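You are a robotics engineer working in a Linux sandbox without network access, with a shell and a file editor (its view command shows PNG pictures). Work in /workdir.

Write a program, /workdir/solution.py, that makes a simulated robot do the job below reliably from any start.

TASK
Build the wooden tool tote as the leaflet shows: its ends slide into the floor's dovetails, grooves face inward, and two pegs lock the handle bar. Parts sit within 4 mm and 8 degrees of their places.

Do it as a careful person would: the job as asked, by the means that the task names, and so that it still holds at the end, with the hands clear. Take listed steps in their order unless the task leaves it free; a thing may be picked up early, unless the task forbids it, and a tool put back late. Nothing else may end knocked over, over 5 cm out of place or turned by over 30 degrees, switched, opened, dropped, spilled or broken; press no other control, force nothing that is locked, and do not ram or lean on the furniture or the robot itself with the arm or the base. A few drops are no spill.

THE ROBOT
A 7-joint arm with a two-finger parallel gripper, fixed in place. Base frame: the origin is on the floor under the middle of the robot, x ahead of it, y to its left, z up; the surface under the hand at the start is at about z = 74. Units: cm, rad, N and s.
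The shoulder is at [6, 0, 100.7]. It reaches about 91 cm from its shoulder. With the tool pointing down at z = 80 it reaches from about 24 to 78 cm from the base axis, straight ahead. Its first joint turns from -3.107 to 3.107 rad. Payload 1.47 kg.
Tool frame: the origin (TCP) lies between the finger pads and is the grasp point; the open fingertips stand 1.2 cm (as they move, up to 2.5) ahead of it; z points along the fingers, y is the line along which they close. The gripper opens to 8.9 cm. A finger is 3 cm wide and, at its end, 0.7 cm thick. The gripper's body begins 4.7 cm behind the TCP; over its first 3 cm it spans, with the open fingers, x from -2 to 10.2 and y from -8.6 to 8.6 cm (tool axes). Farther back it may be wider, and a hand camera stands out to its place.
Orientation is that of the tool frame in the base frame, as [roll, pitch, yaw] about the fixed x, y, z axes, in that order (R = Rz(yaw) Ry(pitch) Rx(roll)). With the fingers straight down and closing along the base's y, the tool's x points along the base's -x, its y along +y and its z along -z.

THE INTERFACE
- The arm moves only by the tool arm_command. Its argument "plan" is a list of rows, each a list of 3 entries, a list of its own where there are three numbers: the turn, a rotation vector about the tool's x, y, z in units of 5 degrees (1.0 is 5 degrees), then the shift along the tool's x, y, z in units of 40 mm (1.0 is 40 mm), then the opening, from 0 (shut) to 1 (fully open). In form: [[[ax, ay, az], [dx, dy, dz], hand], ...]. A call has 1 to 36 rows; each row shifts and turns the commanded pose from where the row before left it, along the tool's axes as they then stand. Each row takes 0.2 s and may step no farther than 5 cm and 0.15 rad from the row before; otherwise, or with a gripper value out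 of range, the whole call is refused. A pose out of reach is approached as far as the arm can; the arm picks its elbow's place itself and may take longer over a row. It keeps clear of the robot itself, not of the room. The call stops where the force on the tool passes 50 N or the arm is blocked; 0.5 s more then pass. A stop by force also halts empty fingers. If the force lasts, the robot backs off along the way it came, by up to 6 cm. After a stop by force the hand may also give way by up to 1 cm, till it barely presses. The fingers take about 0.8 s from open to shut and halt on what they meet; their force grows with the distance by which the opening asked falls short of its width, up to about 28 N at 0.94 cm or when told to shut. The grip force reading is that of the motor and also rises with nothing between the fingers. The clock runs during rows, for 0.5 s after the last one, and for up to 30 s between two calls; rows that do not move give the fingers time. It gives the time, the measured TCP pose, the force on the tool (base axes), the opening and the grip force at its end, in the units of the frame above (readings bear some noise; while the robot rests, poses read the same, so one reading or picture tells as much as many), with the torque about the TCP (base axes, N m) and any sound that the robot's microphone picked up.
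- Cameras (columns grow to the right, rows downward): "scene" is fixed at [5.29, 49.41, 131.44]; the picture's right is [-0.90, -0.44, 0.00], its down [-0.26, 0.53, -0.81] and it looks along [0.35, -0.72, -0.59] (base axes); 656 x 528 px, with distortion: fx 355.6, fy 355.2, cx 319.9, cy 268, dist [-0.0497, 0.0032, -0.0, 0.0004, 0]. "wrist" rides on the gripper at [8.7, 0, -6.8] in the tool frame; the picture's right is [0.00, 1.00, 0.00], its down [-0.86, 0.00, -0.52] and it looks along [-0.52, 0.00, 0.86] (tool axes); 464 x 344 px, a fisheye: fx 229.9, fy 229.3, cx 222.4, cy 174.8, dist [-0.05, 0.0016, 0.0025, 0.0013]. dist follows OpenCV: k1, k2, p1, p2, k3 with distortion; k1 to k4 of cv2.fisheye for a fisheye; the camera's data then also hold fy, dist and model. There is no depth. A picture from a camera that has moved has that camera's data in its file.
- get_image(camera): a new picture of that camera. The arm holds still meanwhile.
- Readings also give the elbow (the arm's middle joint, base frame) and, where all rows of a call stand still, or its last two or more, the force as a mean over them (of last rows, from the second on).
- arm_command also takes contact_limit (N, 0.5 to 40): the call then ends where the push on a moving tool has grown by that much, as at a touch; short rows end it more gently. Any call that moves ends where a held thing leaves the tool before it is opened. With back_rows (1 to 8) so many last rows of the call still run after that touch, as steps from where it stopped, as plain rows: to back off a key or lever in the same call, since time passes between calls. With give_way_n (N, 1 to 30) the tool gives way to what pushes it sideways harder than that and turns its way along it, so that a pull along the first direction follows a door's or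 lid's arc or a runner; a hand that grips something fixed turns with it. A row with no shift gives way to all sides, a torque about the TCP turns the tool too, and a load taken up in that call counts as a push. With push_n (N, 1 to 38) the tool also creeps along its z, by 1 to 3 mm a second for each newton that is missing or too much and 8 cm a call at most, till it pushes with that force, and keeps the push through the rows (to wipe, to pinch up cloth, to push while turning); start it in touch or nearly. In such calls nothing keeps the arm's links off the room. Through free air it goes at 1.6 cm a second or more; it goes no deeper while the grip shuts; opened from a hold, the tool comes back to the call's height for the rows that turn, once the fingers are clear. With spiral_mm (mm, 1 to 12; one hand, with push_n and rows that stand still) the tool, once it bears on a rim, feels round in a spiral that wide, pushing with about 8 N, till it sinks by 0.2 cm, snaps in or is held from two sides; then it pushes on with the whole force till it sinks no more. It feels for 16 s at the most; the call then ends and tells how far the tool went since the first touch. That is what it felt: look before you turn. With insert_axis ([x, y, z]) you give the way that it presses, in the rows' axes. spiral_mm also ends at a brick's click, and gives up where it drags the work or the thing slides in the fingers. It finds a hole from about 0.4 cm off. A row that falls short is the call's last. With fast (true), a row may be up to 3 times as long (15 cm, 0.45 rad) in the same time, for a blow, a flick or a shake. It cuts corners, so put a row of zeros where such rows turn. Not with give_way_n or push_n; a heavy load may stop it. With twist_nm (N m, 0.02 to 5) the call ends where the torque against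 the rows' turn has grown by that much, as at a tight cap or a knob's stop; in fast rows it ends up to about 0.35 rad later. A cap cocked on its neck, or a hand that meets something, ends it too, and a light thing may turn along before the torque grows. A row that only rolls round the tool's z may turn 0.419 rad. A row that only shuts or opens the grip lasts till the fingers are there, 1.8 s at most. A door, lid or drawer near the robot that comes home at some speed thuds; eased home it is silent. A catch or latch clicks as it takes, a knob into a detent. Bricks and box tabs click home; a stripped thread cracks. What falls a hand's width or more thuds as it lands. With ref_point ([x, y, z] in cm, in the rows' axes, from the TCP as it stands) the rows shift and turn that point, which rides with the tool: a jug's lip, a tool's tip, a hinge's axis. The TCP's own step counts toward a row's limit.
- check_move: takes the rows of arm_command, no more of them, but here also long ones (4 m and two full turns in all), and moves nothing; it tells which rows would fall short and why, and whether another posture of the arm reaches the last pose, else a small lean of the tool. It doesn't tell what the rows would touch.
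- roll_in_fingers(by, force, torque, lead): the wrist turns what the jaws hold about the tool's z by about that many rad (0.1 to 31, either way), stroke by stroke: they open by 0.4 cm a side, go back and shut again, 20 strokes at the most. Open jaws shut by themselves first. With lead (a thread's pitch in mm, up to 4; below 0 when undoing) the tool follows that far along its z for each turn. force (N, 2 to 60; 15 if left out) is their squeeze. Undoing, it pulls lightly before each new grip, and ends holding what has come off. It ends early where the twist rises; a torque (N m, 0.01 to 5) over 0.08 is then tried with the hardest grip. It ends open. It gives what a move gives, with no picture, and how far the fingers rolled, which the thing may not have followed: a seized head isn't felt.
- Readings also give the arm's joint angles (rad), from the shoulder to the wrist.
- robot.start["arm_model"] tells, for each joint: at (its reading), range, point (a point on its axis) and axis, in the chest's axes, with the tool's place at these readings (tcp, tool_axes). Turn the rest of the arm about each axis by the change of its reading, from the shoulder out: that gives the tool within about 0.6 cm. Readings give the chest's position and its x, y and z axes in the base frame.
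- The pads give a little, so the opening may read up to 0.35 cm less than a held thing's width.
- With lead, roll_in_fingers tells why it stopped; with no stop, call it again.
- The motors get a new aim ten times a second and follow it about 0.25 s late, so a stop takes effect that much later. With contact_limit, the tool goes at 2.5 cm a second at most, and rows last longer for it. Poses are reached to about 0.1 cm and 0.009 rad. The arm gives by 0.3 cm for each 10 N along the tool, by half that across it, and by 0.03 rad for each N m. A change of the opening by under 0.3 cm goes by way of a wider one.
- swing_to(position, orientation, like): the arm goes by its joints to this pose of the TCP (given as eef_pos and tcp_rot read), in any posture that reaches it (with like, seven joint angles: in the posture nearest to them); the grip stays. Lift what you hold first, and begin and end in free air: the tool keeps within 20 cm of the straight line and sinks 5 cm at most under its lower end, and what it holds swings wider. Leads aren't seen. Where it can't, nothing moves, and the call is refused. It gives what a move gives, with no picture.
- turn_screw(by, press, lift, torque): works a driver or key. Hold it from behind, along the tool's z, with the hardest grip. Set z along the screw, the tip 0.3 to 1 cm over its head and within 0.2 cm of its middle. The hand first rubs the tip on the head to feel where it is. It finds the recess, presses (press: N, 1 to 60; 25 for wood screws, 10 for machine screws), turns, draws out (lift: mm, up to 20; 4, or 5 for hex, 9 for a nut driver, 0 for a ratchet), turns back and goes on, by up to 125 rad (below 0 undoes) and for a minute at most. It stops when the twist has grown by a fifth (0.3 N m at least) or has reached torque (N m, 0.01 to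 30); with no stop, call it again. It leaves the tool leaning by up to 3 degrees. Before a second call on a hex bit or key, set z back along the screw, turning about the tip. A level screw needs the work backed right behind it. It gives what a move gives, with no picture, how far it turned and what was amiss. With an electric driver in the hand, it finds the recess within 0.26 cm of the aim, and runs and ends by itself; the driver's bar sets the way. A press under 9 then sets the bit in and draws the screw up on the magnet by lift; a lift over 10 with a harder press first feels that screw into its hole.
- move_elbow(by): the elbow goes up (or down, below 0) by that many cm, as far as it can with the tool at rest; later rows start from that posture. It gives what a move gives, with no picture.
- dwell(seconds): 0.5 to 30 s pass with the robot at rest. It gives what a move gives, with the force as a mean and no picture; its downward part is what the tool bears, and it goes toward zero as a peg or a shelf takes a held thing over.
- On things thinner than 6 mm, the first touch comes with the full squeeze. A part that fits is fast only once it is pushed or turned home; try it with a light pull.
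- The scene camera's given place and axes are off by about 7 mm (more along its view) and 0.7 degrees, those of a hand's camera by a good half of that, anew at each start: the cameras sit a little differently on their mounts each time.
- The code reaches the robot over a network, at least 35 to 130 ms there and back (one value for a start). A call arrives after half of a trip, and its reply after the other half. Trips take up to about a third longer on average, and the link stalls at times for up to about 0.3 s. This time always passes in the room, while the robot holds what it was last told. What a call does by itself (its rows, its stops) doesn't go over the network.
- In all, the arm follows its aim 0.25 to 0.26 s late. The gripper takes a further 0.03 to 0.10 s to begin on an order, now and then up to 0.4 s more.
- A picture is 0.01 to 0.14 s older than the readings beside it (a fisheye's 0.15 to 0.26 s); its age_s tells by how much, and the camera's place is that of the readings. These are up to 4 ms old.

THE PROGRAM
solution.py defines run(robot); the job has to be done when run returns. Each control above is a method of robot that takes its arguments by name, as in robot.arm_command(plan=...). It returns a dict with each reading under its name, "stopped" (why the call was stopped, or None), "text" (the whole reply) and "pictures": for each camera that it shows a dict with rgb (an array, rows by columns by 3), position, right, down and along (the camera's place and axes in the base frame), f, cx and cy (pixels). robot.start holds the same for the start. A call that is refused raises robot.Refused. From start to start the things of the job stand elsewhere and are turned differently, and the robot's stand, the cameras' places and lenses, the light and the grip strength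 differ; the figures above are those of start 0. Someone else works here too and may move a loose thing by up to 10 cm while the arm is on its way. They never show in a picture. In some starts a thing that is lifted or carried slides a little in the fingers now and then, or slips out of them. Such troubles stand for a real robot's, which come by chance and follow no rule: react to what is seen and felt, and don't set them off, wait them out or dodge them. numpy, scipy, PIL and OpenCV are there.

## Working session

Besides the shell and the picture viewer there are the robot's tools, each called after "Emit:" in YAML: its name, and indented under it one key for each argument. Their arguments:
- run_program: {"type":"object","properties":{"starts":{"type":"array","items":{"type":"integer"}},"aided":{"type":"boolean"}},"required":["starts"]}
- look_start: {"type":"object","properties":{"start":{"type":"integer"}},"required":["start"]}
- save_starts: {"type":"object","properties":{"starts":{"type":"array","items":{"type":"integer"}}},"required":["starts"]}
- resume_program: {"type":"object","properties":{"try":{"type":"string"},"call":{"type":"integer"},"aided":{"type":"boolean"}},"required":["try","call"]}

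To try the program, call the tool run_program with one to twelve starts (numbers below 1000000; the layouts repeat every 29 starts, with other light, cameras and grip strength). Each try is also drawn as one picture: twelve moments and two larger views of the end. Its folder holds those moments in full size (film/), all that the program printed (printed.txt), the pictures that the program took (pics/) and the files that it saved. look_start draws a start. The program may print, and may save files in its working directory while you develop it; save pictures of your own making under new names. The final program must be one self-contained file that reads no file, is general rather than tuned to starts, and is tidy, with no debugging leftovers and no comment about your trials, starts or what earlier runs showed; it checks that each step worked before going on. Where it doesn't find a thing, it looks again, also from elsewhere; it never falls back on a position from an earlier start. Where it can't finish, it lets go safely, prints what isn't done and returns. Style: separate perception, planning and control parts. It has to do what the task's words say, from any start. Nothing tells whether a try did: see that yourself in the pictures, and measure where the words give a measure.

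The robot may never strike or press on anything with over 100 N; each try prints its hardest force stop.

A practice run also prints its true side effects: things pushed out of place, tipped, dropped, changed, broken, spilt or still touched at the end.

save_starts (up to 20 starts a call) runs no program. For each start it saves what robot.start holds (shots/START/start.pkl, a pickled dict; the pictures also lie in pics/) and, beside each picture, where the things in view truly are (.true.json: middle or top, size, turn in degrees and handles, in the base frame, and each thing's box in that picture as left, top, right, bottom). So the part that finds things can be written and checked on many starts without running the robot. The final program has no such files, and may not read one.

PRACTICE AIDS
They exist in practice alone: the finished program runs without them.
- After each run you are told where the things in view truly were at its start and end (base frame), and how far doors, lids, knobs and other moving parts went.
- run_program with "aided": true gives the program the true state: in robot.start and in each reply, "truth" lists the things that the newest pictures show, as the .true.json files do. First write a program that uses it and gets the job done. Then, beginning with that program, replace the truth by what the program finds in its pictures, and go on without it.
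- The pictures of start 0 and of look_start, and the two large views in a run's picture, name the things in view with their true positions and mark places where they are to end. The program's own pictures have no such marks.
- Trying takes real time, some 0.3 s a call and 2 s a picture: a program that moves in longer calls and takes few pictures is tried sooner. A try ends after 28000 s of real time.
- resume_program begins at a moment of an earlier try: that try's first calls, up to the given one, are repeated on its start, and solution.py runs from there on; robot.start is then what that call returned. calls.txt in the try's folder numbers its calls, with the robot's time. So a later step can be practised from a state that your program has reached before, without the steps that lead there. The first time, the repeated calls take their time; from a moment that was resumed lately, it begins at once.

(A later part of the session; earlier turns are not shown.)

```bash
cd /workdir; wc -l src/*; cat dev/mk.sh; cat src/0_geometry.py src/1_kit.py
```

```text
  216 src/0_geometry.py
  123 src/1_kit.py
  489 src/2_perception.py
  128 src/3_control.py
  465 src/4_planning.py
  533 src/5_job.py
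 1954 total
#!/bin/bash
cd /workdir
if [ "$1" = final ]; then cat src/[0-9]*.py > solution.py; else cat src/[0-9]*.py dev/debug.py $@ > solution.py; fi
python3 -m pyflakes solution.py 2>/dev/null; python3 -c "import ast;ast.parse(open('solution.py').read())"
"""Builds the knock-down tool tote: ends, sides, dividers, handle bar, pegs.

Lengths are in cm and poses are 4x4 matrices. The kit frame lies on top of the board under the
middle of the tote's floor: x runs along the floor, y towards the leaflet, z up.
"""
import collections
import contextlib
import copy
import functools
import itertools

import cv2
import numpy as np
from scipy import ndimage
from scipy.spatial import ConvexHull, cKDTree
from scipy.spatial.transform import Rotation


class Trouble(Exception):
    """A step did not work."""


# ======================================================================================
# Geometry
# ======================================================================================

def pose(position=(0, 0, 0), axes=None):
    T = np.eye(4)
    T[:3, 3] = position
    if axes is not None:
        T[:3, :3] = axes
    return T


def shift(x=0.0, y=0.0, z=0.0):
    return pose((x, y, z))


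def turn(axis, degrees):
    return pose(axes=Rotation.from_euler(axis, degrees, degrees=True).as_matrix())


def from_vector(v):
    """The pose with shift v[:3] and rotation vector v[3:]."""
    return pose(v[:3], Rotation.from_rotvec(v[3:]).as_matrix())


def to_vector(T):
    return np.r_[T[:3, 3], Rotation.from_matrix(T[:3, :3]).as_rotvec()]


def inverse(T):
    return pose(-T[:3, :3].T @ T[:3, 3], T[:3, :3].T)


def apply(T, points):
    """Moves points by a pose, or by each of a stack of poses."""
    origin = T[:3, 3] if T.ndim == 2 else T[:, None, :3, 3]
    return np.asarray(points, float) @ np.swapaxes(T[..., :3, :3], -1, -2) + origin


def poses(positions, rotations):
    """A stack of poses."""
    T = np.tile(np.eye(4), (len(positions), 1, 1))
    T[:, :3, 3], T[:, :3, :3] = positions, rotations.as_matrix()
    return T


def between(A, B, share):
    """The pose that lies the given share of the way from A to B."""
    return A @ from_vector(share * to_vector(inverse(A) @ B))


def gap(A, B):
    """How far apart two poses are, counting a turn by what it does at 10 cm."""
    return np.linalg.norm(to_vector(inverse(A) @ B) * (1, 1, 1, 10, 10, 10))


def at_height(T, z):
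    return shift(z=z - T[2, 3]) @ T


def heading(T):
    """The direction of a pose's x axis about the vertical, in degrees."""
    return np.degrees(np.arctan2(T[1, 0], T[0, 0]))


def unit(v):
    return v / (np.linalg.norm(v, axis=-1, keepdims=True) + 1e-12)


def box(x0, x1, y0, y1, z0, z1):
    return np.array(list(itertools.product((x0, x1), (y0, y1), (z0, z1))), float)


def prism(axis, low, high, outline):
    return np.array([np.insert(np.array(p, float), axis, t) for t in (low, high) for p in outline])


def mirrored(solids, axis):
    """The solids together with their mirror images."""
    return solids + [s * np.where(np.arange(3) == axis, -1, 1) for s in solids]


class Solid:
    """A union of convex pieces, each given by its corners."""

    def __init__(self, pieces):
        self.pieces = pieces
        self.hulls = [ConvexHull(p) for p in pieces]
        self.planes = [h.equations[np.unique(h.equations.round(5) + 0.0, axis=0, return_index=True)[1]]
                       for h in self.hulls]
        self.corners = np.vstack(pieces)
        self.low, self.high = self.corners.min(0), self.corners.max(0)
        self.size = self.high - self.low
        self.middle = (self.low + self.high) / 2
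        self.bounds = np.c_[np.r_[np.eye(3), -np.eye(3)], np.r_[-self.high, self.low]]

    def distance(self, points):
        """About how far the points lie outside the solid; negative inside."""
        return np.min([(points @ E[:, :3].T + E[:, 3]).max(-1) for E in self.planes], axis=0)

    def surface(self, count):
        """About so many points spread over the outside, and the normals there, as long as each point's area."""
        triangles = np.vstack([p[h.simplices] for p, h in zip(self.pieces, self.hulls)])
        normals = np.vstack([h.equations[:, :3] for h in self.hulls])
        sides = triangles[:, 1:] - triangles[:, :1]
        areas = np.cumsum(np.linalg.norm(np.cross(sides[:, 0], sides[:, 1]), axis=1) / 2)
        k = np.arange(count) + 0.5
        which = np.searchsorted(areas, k / count * areas[-1])
        spot = np.outer(k, (0.7549, 0.5698)) % 1
        spot = np.where(spot.sum(1, keepdims=True) > 1, 1 - spot, spot)
        points = triangles[which, 0] + np.einsum("nk,nkd->nd", spot, sides[which])
        outer = self.distance(points + 0.02 * normals[which]) > 0
        return points[outer], normals[which][outer] * areas[-1] / count

    def hides(self, points, eye, grow=-0.015):
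        """Which of the points cannot be seen from the eye."""
        hidden = np.zeros(len(points), bool)
        near = np.flatnonzero(self._crosses(self.bounds, points, eye, max(grow, 0)))
        if len(near):
            hidden[near] = np.any([self._crosses(E, points[near], eye, grow) for E in self.planes], axis=0)
        return hidden

    @staticmethod
    def _crosses(planes, points, eye, grow):
        a = planes[:, :3] @ points.T + (planes[:, 3:] - grow)
        b = (planes[:, :3] @ eye + planes[:, 3] - grow)[:, None]
        t = a / np.where(np.abs(a - b) < 1e-12, 1e-12, a - b)
        enter = np.where(a > 0, np.where(b > 0, 2, t), 0).max(0)
        leave = np.where((a <= 0) & (b > 0), t, 1).min(0)
        return enter < leave


class Shape(Solid):
    """A solid with points along its outer edges, to be matched with pictures."""

    def __init__(self, pieces, gap=0.25):
        super().__init__(pieces)
        points, steps, faces = [], [], []
        for corners, hull in zip(pieces, self.hulls):
            for i, k in itertools.product(range(len(hull.simplices)), range(3)):
                j = hull.neighbors[i, k]
                a, b = corners[np.delete(hull.simplices[i], k)]
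                length = np.linalg.norm(b - a)
                if j > i and hull.equations[i, :3] @ hull.equations[j, :3] < 0.9 and length > 0.3:
                    n = max(1, round(length / gap))
                    points.append(a + np.outer((np.arange(n) + 0.5) / n, b - a))
                    steps.append(np.tile((b - a) / n, (n, 1)))
                    faces.append(np.tile(hull.equations[[i, j], :3], (n, 1, 1)))
        lines = np.repeat(np.arange(len(points)), [len(p) for p in points])
        points, steps = np.vstack(points), np.vstack(steps)
        across = unit(np.cross(steps, (0.31, 0.53, 0.79)))
        other = np.cross(unit(steps), across)
        angles = np.arange(24)[:, None, None] * np.pi / 12
        ring = points + 0.02 * (np.cos(angles) * across + np.sin(angles) * other)
        outer = (self.distance(ring) <= 1e-9).mean(0) < 0.43
        self.points, self.steps, self.lines = points[outer], steps[outer], lines[outer]
        self.faces = np.vstack(faces)[outer]
        self.skin = np.vstack([self.corners, self.points[::max(1, round(0.75 / gap))], self.surface(400)[0]])

    def turned(self, axis, degrees):
        """The motion that turns the shape about its middle."""
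        return shift(*self.middle) @ turn(axis, degrees) @ shift(*-self.middle)


class Room:
    """How far the places around the board lie from the table and from the given solids, up to 3 cm."""
    LOW, HIGH, CELL, RANGE = np.array([-54.0, -32.0, -3.0]), np.array([54.0, 32.0, 32.0]), 0.5, 3.0

    def __init__(self, table_z, solids):
        self.axes = axes = [np.arange(a, b + 0.01, self.CELL, dtype=np.float32) for a, b in zip(self.LOW, self.HIGH)]
        self.field = np.tile(np.minimum(axes[2] - table_z, self.RANGE), (len(axes[0]), len(axes[1]), 1))
        for solid, T in solids:
            for corners, planes in zip(solid.pieces, solid.planes):
                corners, planes = apply(T, corners), (planes @ inverse(T)).astype(np.float32)
                block = tuple(slice(*np.searchsorted(axis, (low - self.RANGE, high + self.RANGE)))
                              for axis, low, high in zip(axes, corners.min(0), corners.max(0)))
                x, y, z = np.ix_(*(axis[part] for axis, part in zip(axes, block)))
                outside = functools.reduce(np.maximum, (a * x + b * y + (c * z + d) for a, b, c, d in planes))
                self.field[block] = np.minimum(self.field[block], outside)

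    def clearance(self, T, points, order=1):
        """The least distance of the points when they are moved by a pose, or by each of a stack of poses."""
        cells = np.moveaxis((apply(T, points) - self.LOW) / self.CELL, -1, 0)
        return ndimage.map_coordinates(self.field, cells, order=order, mode="nearest").min(-1)

    def lowered(self, T, points):
        """The stack of poses, each let down from above till one of the points meets something."""
        tops = np.where(self.field < 0.1, self.axes[2], self.LOW[2]).max(2)
        moved = apply(T, points)
        cells = np.moveaxis((moved[..., :2] - self.LOW[:2]) / self.CELL, -1, 0)
        T = T.copy()
        T[:, 2, 3] += (ndimage.map_coordinates(tops, cells, order=0, mode="nearest") - moved[..., 2]).max(1)
        return T

# ======================================================================================
# The kit and the hand
# ======================================================================================

TABLE_Z = 74.0
BOARD_THICKNESS = 1.2
FLOOR_TOP = 1.8
SLOT_X = 11.5          # the dovetail slots, from the middle of the floor
TAIL_HEIGHT = 0.9
SHOULDER_Z = 6.6       # on an end: where its grooves open
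GROOVE_Y = 5.61        # on an end: the middle of its grooves
GROOVE_FOOT_Z = 2.0
WINDOW_Z = (10.8, 13.1)
NOTCH_Z = 2.75         # on a side: where its tenons begin
DIVIDER_X = (-5.5, 0.0, 5.5)
PEG_HOLE_X = 12.8
PEG_SHANK = 3.3
LEVELS = (-BOARD_THICKNESS, 0.0, 0.4, 0.87, 1.2, FLOOR_TOP, 2.2, 2.4)    # table, board and the tops of what is on it


def end_shape():
    """Upright on its tail, with the grooves towards -x."""
    def half(z):
        return 4.8 - 2.42 * (z - SHOULDER_Z) / (14.5 - SHOULDER_Z)

    def slab(z0, z1, y0=None):
        left = [-half(z) if y0 is None else y0 for z in (z0, z1)]
        return prism(0, -0.6, 0.6, [(left[0], z0), (half(z0), z0), (half(z1), z1), (left[1], z1)])

    tail = np.vstack([box(-0.45, 0.45, -4.55, 4.55, 0, 0), box(-0.3, 0.3, -4.9, 4.9, TAIL_HEIGHT, TAIL_HEIGHT)])
    return Shape([tail, box(-0.6, 0.6, -6.9, 6.9, TAIL_HEIGHT, GROOVE_FOOT_Z),
                  box(-0.6, 0.6, -5.04, 5.04, GROOVE_FOOT_Z, SHOULDER_Z),
                  slab(SHOULDER_Z, WINDOW_Z[0]), slab(WINDOW_Z[1], 14.5)]
                 + mirrored([box(-0.6, 0.6, 6.18, 6.9, GROOVE_FOOT_Z, SHOULDER_Z),
                             box(0.0, 0.6, 5.04, 6.18, GROOVE_FOOT_Z, SHOULDER_Z),
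                             slab(*WINDOW_Z, y0=1.075)], 1))


def side_shape():
    """Upright along x, with the grooves towards +y."""
    return Shape([box(-10.85, 10.85, -0.5, 0.1, 0, 7.2)]
                 + mirrored([box(10.85, 11.45, -0.5, 0.5, NOTCH_Z, 7.2), box(0.47, 5.03, 0.1, 0.5, 0, 7.2),
                             box(5.97, 10.85, 0.1, 0.5, 0, 7.2)], 0))


def bar_shape():
    """Along x about its middle, with the peg holes along z."""
    tip = np.vstack([box(13.6, 15.0, -1, 1, -1, 1), box(15.3, 15.3, -0.7, 0.7, -0.7, 0.7)])
    return Shape([box(-12, 12, -1, 1, -1, 1)] + mirrored([tip] + mirrored([box(12, 13.6, 0.57, 1, -1, 1)], 1), 0))


def floor_shape():
    middle = prism(1, -5, 5, [(-10.92, 0.87), (10.92, 0.87), (11.12, FLOOR_TOP), (-11.12, FLOOR_TOP)])
    lip = prism(1, -5, 5, [(12.08, 0.87), (14, 0.87), (14, FLOOR_TOP), (11.88, FLOOR_TOP)])
    return Shape([box(-14, 14, -5, 5, 0, 0.87), middle] + mirrored([lip], 0))


END, SIDE, BAR, FLOOR = end_shape(), side_shape(), bar_shape(), floor_shape()
DIVIDER = Shape([box(-0.4, 0.4, -5.45, 5.45, 0, 5.67)])
PEG = Shape([np.vstack([box(-0.4, 0.4, -0.23, 0.23, 0, 0), box(-0.58, 0.58, -0.41, 0.41, 0.3, PEG_SHANK)]),
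             box(-0.58, 0.58, -1.18, 1.18, PEG_SHANK, 4.97)])

# Where the board's racks hold the parts.
RACKS = {
    "first end": (END, shift(-20, -7)),
    "second end": (END, shift(-26.8, -7) @ turn("z", 180)),
    "first side": (SIDE, shift(27, -6.3) @ turn("z", 180)),
    "second side": (SIDE, shift(27, -12.5)),
    "first divider": (DIVIDER, shift(-22.5, 8.5)),
    "second divider": (DIVIDER, shift(-30, 8.5)),
    "third divider": (DIVIDER, shift(-33.5, -7)),
    "handle bar": (BAR, shift(0, 11.8, 2.2)),
    "first peg": (PEG, shift(25, 6, 0.4)),
    "second peg": (PEG, shift(31, 6, 0.4)),
}


def fittings_shape():
    """The stops, rests and rails that are fixed to the board."""
    rails = {END: mirrored([box(0.68, 1.46, -3.5, 3.5, 0, 2.4)], 0),
             SIDE: mirrored([box(-4.5, 4.5, 0.58, 1.36, 0, 2.2)], 1),
             DIVIDER: mirrored([box(0.48, 1.26, -3, 3, 0, 1.8)], 0)}
    stops = mirrored([box(12.4, 14, 5.08, 6.06, 0, 0.7)], 1) + [box(14.08, 15.05, -3.5, 3.5, 0, 0.7)]
    peg_block = [box(23, 33, 4.8, 5.48, 0, 2.4), box(23, 33, 6.52, 7.2, 0, 2.4), box(23, 33, 5.48, 6.52, 0, 0.4)]
    peg_block += [box(x0, x1, 5.48, 6.52, 0.4, 2.4) for x0, x1 in ((23, 24.3), (25.7, 30.3), (31.7, 33))]
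    return Shape(mirrored(stops + [box(8.4, 9.6, 10, 13.6, 0, 1.2)], 0) + peg_block
                 + [apply(T, rail) for shape, T in RACKS.values() for rail in rails.get(shape, [])])


FITTINGS = fittings_shape()
BOARD = Shape([box(-39, 39, -15, 15, -BOARD_THICKNESS, 0)], gap=0.5)

# Where the leaflet may stand, if it is right behind the board.
LEAFLET_SPACE = Solid([prism(0, -38, 38, [(16.6, -BOARD_THICKNESS), (30, 25), (45, 25), (45, -BOARD_THICKNESS)])])

FULL_OPENING = 8.92
CAMERA_MOUNT = pose((8.66, 0, -6.76), Rotation.from_euler("zy", (90, -31.15), degrees=True).as_matrix())


def fingertip_lead(opening):
    """How far the fingertips stand ahead of the TCP."""
    return -2.98 + np.sqrt(5.5 ** 2 - (opening / 2 - 0.9) ** 2)


@functools.lru_cache(maxsize=None)
def hand_shape(opening, with_camera=True):
    """Fingers, knuckles, body and camera in the tool frame."""
    y, tip = opening / 2, fingertip_lead(opening)
    swing = np.arcsin((y - 0.9) / 5.5) + 0.49
    elbow = np.array([3.5, -9.0]) + 5.5 * np.array([np.sin(swing), np.cos(swing)])
    blade = prism(0, -1.6, 1.6, [(y, tip), (y + 0.7, tip), (y + 1.2, tip - 1.8), (y + 1.2, tip - 3.8), (y, tip - 3.8)])
    bracket = prism(0, -1.3, 1.3, [(y, tip - 3.8), (y + 1.6, tip - 3.8), (y + 3.3, tip - 5.9), (y + 3.3, tip - 6.8),
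                                   (1.4, -7.5), (y, tip - 5.2)])
    knuckle = prism(0, -0.65, 0.65, [(y + 2.6, tip - 5.6), elbow + (0, 0.3), elbow - (0, 0.5), (3.5, -9.6)])
    body = np.vstack([box(-2, 2, -4.4, 4.4, -4.7, -4.7), box(-2.2, 2.2, -5.3, 5.3, -5.6, -5.6),
                      box(-3.6, 3.6, -4.6, 4.6, -14.5, -14.5)])
    motor, wrist = box(-5.8, -3, -1.8, 1.8, -12.2, -8), box(-3.9, 3.9, -3.9, 3.9, -26, -14.5)
    pieces = mirrored([blade, bracket, knuckle], 1) + [body, motor, wrist]
    if with_camera:
        pieces += [apply(CAMERA_MOUNT, box(-1.8, 1.8, -1.4, 1.4, -2.5, 0)),
                   np.vstack([box(8.6, 9.4, -0.7, 0.7, -8.4, -8.4), box(3.4, 4.4, -0.7, 0.7, -13, -13)])]
    return Shape(pieces, gap=0.6)
```

```bash
cd /workdir; cat src/5_job.py
```

```text
# ======================================================================================
# The job
# ======================================================================================

class Lookout:
    """Takes the empty hand about and keeps the world's model true to the pictures."""

    def __init__(self, robot):
        self.arm, self.world = Arm(robot), World()
        self.first_picture = robot.start["pictures"]["scene"]
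        self.built = set()
        self.trails = {}

    def on_board(self, T):
        return self.world.kit.T @ T

    def aim(self):
        """The pose that the tool was told to hold, on the board."""
        return inverse(self.world.kit.T) @ self.arm.aim

    def hover(self, goal):
        """Takes the empty hand over everything to a pose given on the board."""
        way = Planner(self.world).overpass(self.aim(), goal, round(self.arm.opening))
        self.arm.move(*[(self.on_board(T), 3.5) for T in way + [goal]])
        self.arm.trim()

    def look(self, *cameras):
        return [self.world.view(self.arm.picture(camera), self.arm.tool, self.arm.opening) for camera in cameras]

    def look_from(self, spots):
        """Wrist pictures from those of the tool poses that the arm reaches."""
        views = []
        for spot in spots:
            way = Planner(self.world).overpass(self.aim(), spot, round(self.arm.opening))
            if self.arm.reaches([self.on_board(T) for T in way + [spot]]):
                self.hover(spot)
                views += self.look("wrist")
        return views

    def match(self, views, free, reaches=(8, 4, 2, 2)):
        """Matches the board, the tote and the given frames with new pictures."""
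        world = self.world
        loose = {world.kit: NUDGED, world.floor: IN_STOPS, **{part: IN_PLAY for part in self.built}, **free}
        if not all(view.fisheye for view in views):
            loose[world.scene_camera] = STEADY
        support = world.fit(views, loose, reaches=reaches, expected={world.floor: pose()})
        world.tool.T = self.arm.tool
        return support

    def inspect(self, part, uncertainty, *cameras):
        """Sees exactly where a part is, from where the hand is."""
        views = self.look("wrist", *cameras)
        share = self.match(views, {part: uncertainty})[part].share
        if max(share, self.world.refit(views, part, part, uncertainty, lengthwise(part.shape)).share) < 0.55:
            self.lose(part)
            raise Trouble("it is not where it should be")

    def lose(self, part, trail=None):
        self.trails[part] = trail or [self.world.place_of(part)]
        self.world.missing.add(part)

    def find_board(self):
        """Places the board roughly; where the pictures do not show it, looks from elsewhere."""
        world, arm = self.world, self.arm
        views = [world.view(self.first_picture, arm.tool, arm.opening)]
        arm.move((at_height(arm.aim, max(arm.aim[2, 3], lookout(0)[2, 3] - 5)), 3))
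        for azimuth in (20, -30, 70, None):
            score, world.kit.T = world.guess_kit(views)
            if score > 0.3:
                world.fit(views, {world.kit: (2, 2, 1, 0.001, 0.001, 0.04)}, reaches=(10, 6, 3))
                first = at_height(self.on_board(SURVEY_POSES[0]), arm.aim[2, 3])
                arm.swing(first, ready_joints(first))
                if self.survey():
                    return
            if azimuth is not None:
                arm.swing(lookout(azimuth), ready_joints(lookout(azimuth)))
                views = self.look("wrist", "scene")
        raise Trouble("the board is not to be seen")

    def survey(self):
        """Goes over the board to place it exactly and learn how the cameras sit; tells whether it is there."""
        world, arm = self.world, self.arm
        free = {world.kit: (2, 2, 1, 0.002, 0.002, 0.04), world.wrist_camera: (0.5, 0.5, 0.5, 0.01, 0.01, 0.01)}
        expected = {world.kit: shift(*world.kit.T[:3, 3]) @ turn("z", heading(world.kit.T)),
                    world.wrist_camera: CAMERA_MOUNT, world.floor: pose()}
        views = []
        for spot in SURVEY_POSES:
            arm.move(*[(self.on_board(spot), 3.5)] * 3)
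            views += self.look("wrist")
            support = world.fit(views, free, reaches=(14, 8, 4) if len(views) == 1 else (8, 4), expected=expected)
            if support[world.floor].share < 0.4:
                return False
            arm.prepare_opening(3)
        free.update({part: resting(part.T) for part in world.parts.values()})
        free[world.floor] = IN_STOPS
        for _ in range(2):
            support = world.fit(views, free, reaches=(3, 2), expected=expected)
            world.learn_spread(views)
        scene = self.look("scene")
        for reaches in ((10, 6, 3, 2), (2,)):
            world.fit(scene, {world.scene_camera: (1, 1, 1, 0.015, 0.015, 0.015)}, reaches=reaches)
            world.learn_spread(scene)
        self.account_for_parts(views, support)
        return True

    def account_for_parts(self, views, support):
        """Searches the views for the parts that are missing or that they deny."""
        world = self.world
        for part in world.parts.values():
            if part not in self.built and support[part].share < 0.6 and support[part].balance < -10:
                self.lose(part)
        for part in world.parts.values():
            if part in world.missing:
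                racks = [joint.goal for joint in rack_joints(part.shape, world.room(part))]
                Search(world, part, views, self.trails[part]).run([self.trails[part][-1], seat_of(part, world)] + racks)

    def take_stock(self, wanted):
        """Looks over the board, from ever more places, till the wanted part is accounted for."""
        world, views = self.world, []
        near = self.trails[wanted][-1] if wanted in world.missing else world.place_of(wanted)
        for spots in search_poses(apply(near, wanted.shape.middle)):
            views += self.look_from(spots)
            if not views:
                continue
            loose = {part: resting(world.place_of(part)) for part in world.parts.values()
                     if part not in self.built and part not in world.missing}
            support = self.match(views, loose)
            if support[world.fittings].share < 0.4:
                world.kit.T = world.guess_kit(views)[1]
                support = self.match(views, {world.kit: (2, 2, 0.1, 0.002, 0.002, 0.04), **loose}, (14, 8, 4, 2))
            self.account_for_parts(views, support)
            if wanted not in world.missing:
                return
        raise Trouble("it is not to be found")


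class Builder(Lookout):
    """Moves the parts into their joints, checks each and tries again where a step fails."""
    ROUNDS = 10

    def __init__(self, robot):
        super().__init__(robot)
        self.held = None

    # ---- holding

    def grip(self):
        """The tool's pose in the held part's frame."""
        return inverse(self.world.grip.T @ self.held.T)

    def held_pose(self):
        return inverse(self.world.kit.T) @ self.arm.tool @ inverse(self.grip())

    def tool_for(self, T):
        """The tool's pose that puts the held part at a pose given on the board."""
        return self.on_board(T) @ self.grip()

    def feel_to(self, T, step, force):
        return self.arm.attempt((self.tool_for(T), step), contact_limit=force)

    def ease_home(self, T, way):
        """Takes the held part the last bit to a pose, and makes up for what the arm lags along a direction."""
        self.feel_to(T, 0.05, 8)
        for _ in range(3):
            short = (T[:3, 3] - self.held_pose()[:3, 3]) @ way
            if 0.04 < abs(short) < 0.4:
                self.arm.attempt((self.on_board(shift(*(short * way)) @ self.aim()), 0.05), contact_limit=6)

    def check_hold(self, free=None, suspicious=False):
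        """Sees how the tote stands and whether the held part has slid in the fingers."""
        world, views = self.world, self.look("wrist", "scene")
        self.match(views, {world.grip: HELD_FAST, **(free or {})}, (12, 6, 3, 2) if free else (4, 3, 2))
        world.refit(views, world.grip, self.held, SLID, SLIDES, gain=0.02 if suspicious else 0.12)
        world.tool.T = self.arm.tool
        self.arm.trim()

    def approach(self, part, move, opening):
        """Takes the hand to the start of a move and sees that the part is still there."""
        part.T = part.T @ move.naming
        planned = self.world.place_of(part)
        self.arm.prepare_opening(opening)
        self.hover(shift(*move.run_up) @ planned @ move.grip)
        self.inspect(part, resting(planned))
        if gap(planned, self.world.place_of(part)) > 1.5:
            raise Trouble("it has been moved")

    def drag(self, part, move):
        """Presses the shut fingertips on a part, draws it along and sees where it has got to."""
        world, arm = self.world, self.arm
        self.approach(part, move, 0)
        touch = self.on_board(world.place_of(part) @ move.grip)
        arm.attempt((touch, 0.4), (shift(z=-1.3) @ touch, 0.1), contact_limit=3)
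        arm.attempt((at_height(self.on_board(move.joint.goal @ move.grip), arm.aim[2, 3]), 0.25), push_n=5)
        arm.move(*[(shift(z=3) @ arm.aim, 0.6)] * 2)
        self.lose(part, [world.place_of(part), move.joint.goal])
        self.take_stock(part)

    def pick(self, part, move):
        world, arm = self.world, self.arm
        self.approach(part, move, move.width + FINGER_PLAY)
        outside, near, goal = (self.on_board(shift(*back) @ world.place_of(part) @ move.grip)
                               for back in (move.run_up, 0.4 * unit(move.run_up), (0, 0, 0)))
        arm.attempt((outside, 1), (near, 0.5), (goal, 0.1), contact_limit=5)
        if gap(arm.tool, goal) > 0.5 or not arm.grip(move.width):
            arm.set_opening(move.width + FINGER_PLAY)
            arm.move((outside, 0.8))
            raise Trouble("the fingers did not get hold of it")
        off = to_vector(inverse(arm.tool) @ goal) * (1, 0, 1, 0, 1, 0)
        world.grip.T, part.T, part.parent = from_vector(off), inverse(move.grip), world.grip
        world.tool.T, self.held = arm.tool, part

    def carry(self, planner, joint):
        """Lifts the held part clear and takes it to the start of a joint. After a touch it looks and goes higher."""
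        arm = self.arm
        for sag in SAG + np.arange(3):
            load = planner.load(self.grip(), round(arm.opening, 1), sag)
            top = planner.clear_above(self.aim(), load)
            way = [self.on_board(T) for T in [top] + planner.route(top, joint.start @ self.grip(), load)]
            if (arm.attempt((shift(z=0.4) @ arm.aim, 0.2), (way[0], 0.5), contact_limit=8)
                    and arm.attempt(*[(T, 1) for T in way], contact_limit=4)):
                arm.attempt(*arm.easing(self.tool_for(joint.start), step=0.4), contact_limit=4)
                return
            arm.back_off()
            self.check_hold(suspicious=True)
        raise Trouble("it catches on something")

    def let_go(self):
        """Opens the fingers a little and takes them off the part."""
        world, arm, part = self.world, self.arm, self.held
        grip, width = self.grip(), round(arm.opening, 1)
        part.T, part.parent, self.held = self.held_pose(), world.kit, None
        run_up = Planner(world, part).run_up(part.T, grip, width)
        away = self.on_board(shift(*(-5 * DOWN if run_up is None else run_up)) @ self.aim())
        arm.prepare_opening(width + FINGER_PLAY)
        arm.move((arm.aim, 1), *[(away, 1.2)] * 3)
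        arm.trim()

    def put_away(self):
        """Frees the hand after a step has failed."""
        world, arm, part = self.world, self.arm, self.held
        if arm.opening < 0.3:
            self.lose(part, [inverse(world.kit.T) @ T @ inverse(self.grip()) for T in arm.trail])
            part.T, part.parent, self.held = self.trails[part][-1], world.kit, None
            return
        planner = Planner(world, part)
        joints = [joint for joint in rack_joints(part.shape, planner.room)
                  if planner.hand_fits(joint.poses_from(joint.depth) @ self.grip(), round(arm.opening, 1)).all()]
        try:
            if not joints:
                raise Trouble("no rack can take it")
            joint = min(joints, key=lambda joint: gap(self.tool_for(joint.goal), arm.aim))
            self.carry(planner, joint)
            self.slide(joint)
        except Trouble:
            if arm.opening < 0.3:
                raise
            arm.attempt((shift(z=-apply(self.held_pose(), part.shape.corners)[:, 2].min()) @ arm.aim, 0.4), contact_limit=3)
        self.let_go()
        self.lose(part)

    # ---- joining

    def slide(self, joint, short=0.0, force=4.0):
        """Slides the held part along a joint till it is so far short of the goal, feeling round where it catches."""
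        arm, least_left, stalls = self.arm, np.inf, 0
        marks = [mark for rim in joint.rims for mark in ((rim + 0.3, 0.4), (rim - 0.5, 0.07))] + [(short + 0.3, 0.3)]
        while stalls < 3:
            left = joint.left(self.held_pose())
            legs = [(self.tool_for(joint.short_by(distance)), step) for distance, step in marks if short < distance < left]
            if arm.attempt(*legs, (self.tool_for(joint.short_by(short)), 0.08), contact_limit=force):
                return
            left = joint.left(self.held_pose())
            if abs(left - short) < 0.25:
                return
            stalls, least_left = (0 if left < least_left - 0.5 else stalls + 1), min(left, least_left)
            if any(abs(left - rim) < 0.7 for rim in joint.rims):
                arm.feel_round(self.world.kit.T[:3, :3] @ joint.way, 3, 0.3)
            else:
                self.feel_to(shift(z=0.05 * (-1) ** stalls) @ joint.short_by(left + 0.3 * np.sign(left - short)), 0.1, 10)
                force += 2
        raise Trouble("it does not go in")

    def fit_end(self, part):
        self.check_hold()
        joint = joint_of(part, self.world)
        left = joint.left(self.held_pose())
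        self.arm.attempt(*self.arm.easing(self.tool_for(joint.short_by(left)), step=0.5), contact_limit=4)
        if left > 1:
            self.slide(joint, 0.4, 5)
            self.match(self.look("wrist"), {self.world.grip: (0.1, 0.03, 0.05, 0.002, 0.005, 0.002)})
            self.arm.trim()
        self.ease_home(joint_of(part, self.world).goal, joint.way)

    def fit_from_above(self, part):
        joint = joint_of(part, self.world)
        for rim, short in zip(joint.rims, [rim + 0.8 for rim in joint.rims[1:]] + [0]):
            if joint.left(self.held_pose()) > rim:
                self.check_hold()
                joint = joint_of(part, self.world)
                self.arm.attempt(*self.arm.easing(self.tool_for(joint.short_by(rim + 0.7)), step=0.4), contact_limit=4)
            if joint.left(self.held_pose()) > short:
                self.slide(joint, short)

    def wiggle(self, joint, start, end, rows, sway, heave):
        """Moves the bar along and sways it, so that an end that it has tilted can fall back upright."""
        k = np.arange(1, rows + 1)
        fade = np.minimum((rows - k) / 8, 1)
        path = np.c_[np.interp(k, (0, rows - 8), (start, end)), sway * fade * np.sin(k * np.pi / 4),
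                     heave * fade * np.sin(k * np.pi / 14)]
        legs = [(self.tool_for(joint.goal @ shift(*p)), 1) for p in path]
        return self.arm.attempt(*legs, contact_limit=7) or self.feel_to(joint.short_by(end), 0.1, 6)

    def ends_upright(self, suspicious=False):
        """Whether both ends' windows stand over their slots."""
        ends = [self.world.parts[name] for name in ENDS]
        self.check_hold({end: TILTED for end in ends}, suspicious)
        print("** leans", [round(abs(apply(end.T, (0, 0, WINDOW_Z[1]))[0]) - SLOT_X, 2) for end in ends])
        return all(abs(abs(apply(end.T, (0, 0, WINDOW_Z[1]))[0]) - SLOT_X) < 0.35 for end in ends)

    def enter_window(self, part, halfway):
        """Works the bar's tip into the next window. A miss hardly pushes back, but it tilts the ends."""
        for misses, sway in enumerate((0.25, 0.35, 0.45)):
            joint = joint_of(part, self.world, halfway)
            rim = joint.rims[-1]
            self.arm.move(*self.arm.easing(self.tool_for(joint.short_by(rim + 0.8)), step=0.5), contact_limit=6)
            self.ends_upright(suspicious=misses > 0)
            joint = joint_of(part, self.world, halfway)
            self.feel_to(joint.short_by(rim - 0.1), 0.1, 4)
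            if self.wiggle(joint, rim - 0.1, rim - 1.0, 36, sway, sway / 2) and self.ends_upright():
                return
        raise Trouble("it does not go into the window")

    def fit_bar(self, part, halfway):
        joint = joint_of(part, self.world, halfway)
        if joint.left(self.held_pose()) > joint.rims[-1] - 0.5:
            self.enter_window(part, halfway)
            joint = joint_of(part, self.world, halfway)
        left = joint.left(self.held_pose())
        if left > 4:
            self.arm.move((self.tool_for(joint.short_by(1)), 0.5), contact_limit=6)
            left = 1
        if not (self.wiggle(joint, left, 0, 72 if left > 1.5 else 24, 0.15, 0.05) and self.ends_upright()):
            raise Trouble("it drags the ends along")
        self.ease_home(shift(z=-0.08) @ joint_of(part, self.world, halfway).goal, joint.way)

    def press_peg(self, part):
        """Presses a peg down with the fingertips, which also tells whether it is home."""
        arm, home = self.arm, self.on_board(press_pose(seat_of(part, self.world)))
        above = shift(z=3) @ home
        arm.prepare_opening(0)
        arm.move(*[(above, 1)] * 4)
        for force in (8, 18):
            arm.attempt((shift(z=-0.7) @ home, 0.15), contact_limit=force)
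            proud = arm.tool[2, 3] - home[2, 3]
            if proud < 0.35:
                break
        arm.prepare_opening(3)
        arm.move(*[(above, 1)] * 3)
        print("** proud", round(proud, 2))
        if proud < -0.45:
            self.lose(part)
            raise Trouble("it is not in its hole")
        return proud if proud > 0.35 else 0.0

    # ---- deciding

    def first_in_reach(self, planner, moves, straight):
        for move in itertools.islice(moves, 25):
            way = planner.outline(move, self.aim(), straight)
            if way and self.arm.reaches([self.on_board(T) for T in way]):
                return move
        return None

    def choose(self, planner, joints, exact_only, entered=False):
        """The easiest move into one of the joints that the arm reaches, or None."""
        return self.first_in_reach(planner, planner.moves(joints, exact_only, entered), entered)

    def choose_rack(self, planner):
        """The easiest move into another rack, if need be with the part on end; or None."""
        shape = planner.part.shape
        for on_end in (False, True):
            racks = [rack for rack in rack_joints(shape, planner.room, on_end) if rack.left_for(shape, planner.place) is None]
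            move = self.choose(planner, racks, False)
            if move:
                return move
        return None

    def choose_detour(self, planner):
        """A move that lays the part down where it can be gripped for a rack; or None."""
        for joint in lying_joints(planner.part.shape, planner.room):
            move = self.choose(planner, [joint], False)
            if move and self.choose_rack(planner.supposing(joint.goal)):
                return move
        return None

    def plan(self, part, joint=None, entered=False):
        """A planner and its move: into the joint if a grip allows it, or else to a place for a better grip.

        Where the hand has no room, the leaflet is taken to stand a little farther back.
        """
        for leeway in (0, 1, 2, 3):
            planner = Planner(self.world, part, leeway)
            move = joint and self.choose(planner, [joint], True, entered)
            if not move and not entered:
                move = self.choose_rack(planner) or self.choose_detour(planner)
            if move:
                return planner, move
        move = self.first_in_reach(planner, planner.drags(), True)
        if not move:
            raise Trouble(f"there is no way to grip the {part.name}")
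        return planner, move

    def stow(self, part, planner, move):
        """Brings a part to a place out of the way, where it can be gripped better."""
        if not move.width:
            return self.drag(part, move)
        self.pick(part, move)
        self.carry(planner, move.joint)
        self.check_hold()
        if move.joint.rims:
            self.slide(move.joint)
        else:
            self.feel_to(move.joint.goal, 0.15, 3)
        self.let_go()
        part.T = settled(at_height(part.T, move.joint.goal[2, 3]), part.shape)
        self.inspect(part, resting(part.T))

    def join(self, part, halfway, retreat, entered):
        """Fits the held part and lets it go. If that fails, draws it back."""
        try:
            if part.shape is BAR:
                self.fit_bar(part, halfway)
            elif part.shape is END:
                self.fit_end(part)
            else:
                self.fit_from_above(part)
        except Slipped:
            raise
        except Trouble:
            if not self.arm.attempt(*[(self.tool_for(T), 0.3) for T in retreat], contact_limit=12) or entered:
                self.let_go()
            raise
        self.let_go()
        proud = self.press_peg(part) if part.shape is PEG else 0.0
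        seat = shift(z=proud) @ seat_of(part, self.world)
        part.T = at_height(part.T, seat[2, 3]) if part.shape in (END, BAR) else seat
        self.inspect(part, SEATED, "scene")

    def advance(self, part):
        """Makes the next move that brings a part nearer to its seat."""
        world = self.world
        left = joint_of(part, world).left_for(part.shape, world.place_of(part))
        entered = left is not None
        halfway = part.shape is BAR and not (entered and left < SLOT_X + 1.5)
        joint = joint_of(part, world, halfway)
        for other in world.parts.values():
            if other not in (part, *self.built, *world.missing) and not entered and blocks(other, part, joint, world):
                return self.stow(other, *self.plan(other))
        planner, move = self.plan(part, joint, entered)
        if move.joint is not joint:
            return self.stow(part, planner, move)
        self.pick(part, move)
        if not entered:
            self.carry(planner, joint)
        self.join(part, halfway, [self.held_pose()] if entered else [joint.mouth, joint.start], entered)

    def is_home(self, part, slack):
        """Whether a part sits in its seat; one that slides in sideways may be so far short of it or beyond."""
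        off, angle = misfit(part, seat_of(part, self.world), self.world)
        way = joint_of(part, self.world).way
        along = abs(off @ way) < slack if part.shape in (END, BAR) else off[2] < 0.25
        return part not in self.world.missing and along and np.linalg.norm(np.cross(off, way)) < 0.45 and angle < 4

    def install(self, part):
        unsure = part in self.world.missing
        self.built.discard(part)
        for attempt in range(self.ROUNDS):
            try:
                if self.held:
                    self.put_away()
                if unsure:
                    self.take_stock(part)
                    unsure = False
                if not self.is_home(part, 0.15 + 0.03 * attempt):
                    self.advance(part)
                if self.is_home(part, 0.15 + 0.03 * attempt):
                    part.attach(self.world.floor)
                    self.built.add(part)
                    return
            except Trouble as trouble:
                print(f"Trouble with the {part.name}: {trouble}.")
                unsure = True
        raise Trouble(f"the {part.name} is not in its place")

    def review(self):
        """Looks the tote over and returns the parts that are not in their places."""
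        world = self.world
        views = self.look_from(REVIEW_POSES)
        support = self.match(views, {part: SEATED for part in self.built})
        faults = []
        for name, part in world.parts.items():
            off, angle = misfit(part, world.floor.T @ SEATS[name], world)
            print("** review", name, np.round(off, 2), round(angle, 1), np.round(support[part], 2))
            if part not in self.built or support[part].share < 0.4 or np.linalg.norm(off) > 0.4 or angle > 8:
                faults.append(name)
        return faults

    def free_hand(self):
        """Lets go safely of whatever is held, and rises."""
        for _ in range(2):
            if self.held:
                with contextlib.suppress(Trouble):
                    self.put_away()
        self.arm.attempt((at_height(self.arm.aim, max(self.arm.aim[2, 3], TABLE_Z + 26)), 2))

    def build(self):
        """Returns the names of the parts that are not in their places at the end."""
        try:
            self.find_board()
            for name in STEPS:
                self.install(self.world.parts[name])
            return self.review()
        except Trouble as trouble:
            print(f"Giving up: {trouble}.")
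            self.free_hand()
            return [name for name, part in self.world.parts.items() if part not in self.built]


def run(robot):
    faults = Builder(robot).build()
    print(f"Not done: {', '.join(faults)}." if faults else "The tote is built.")
```

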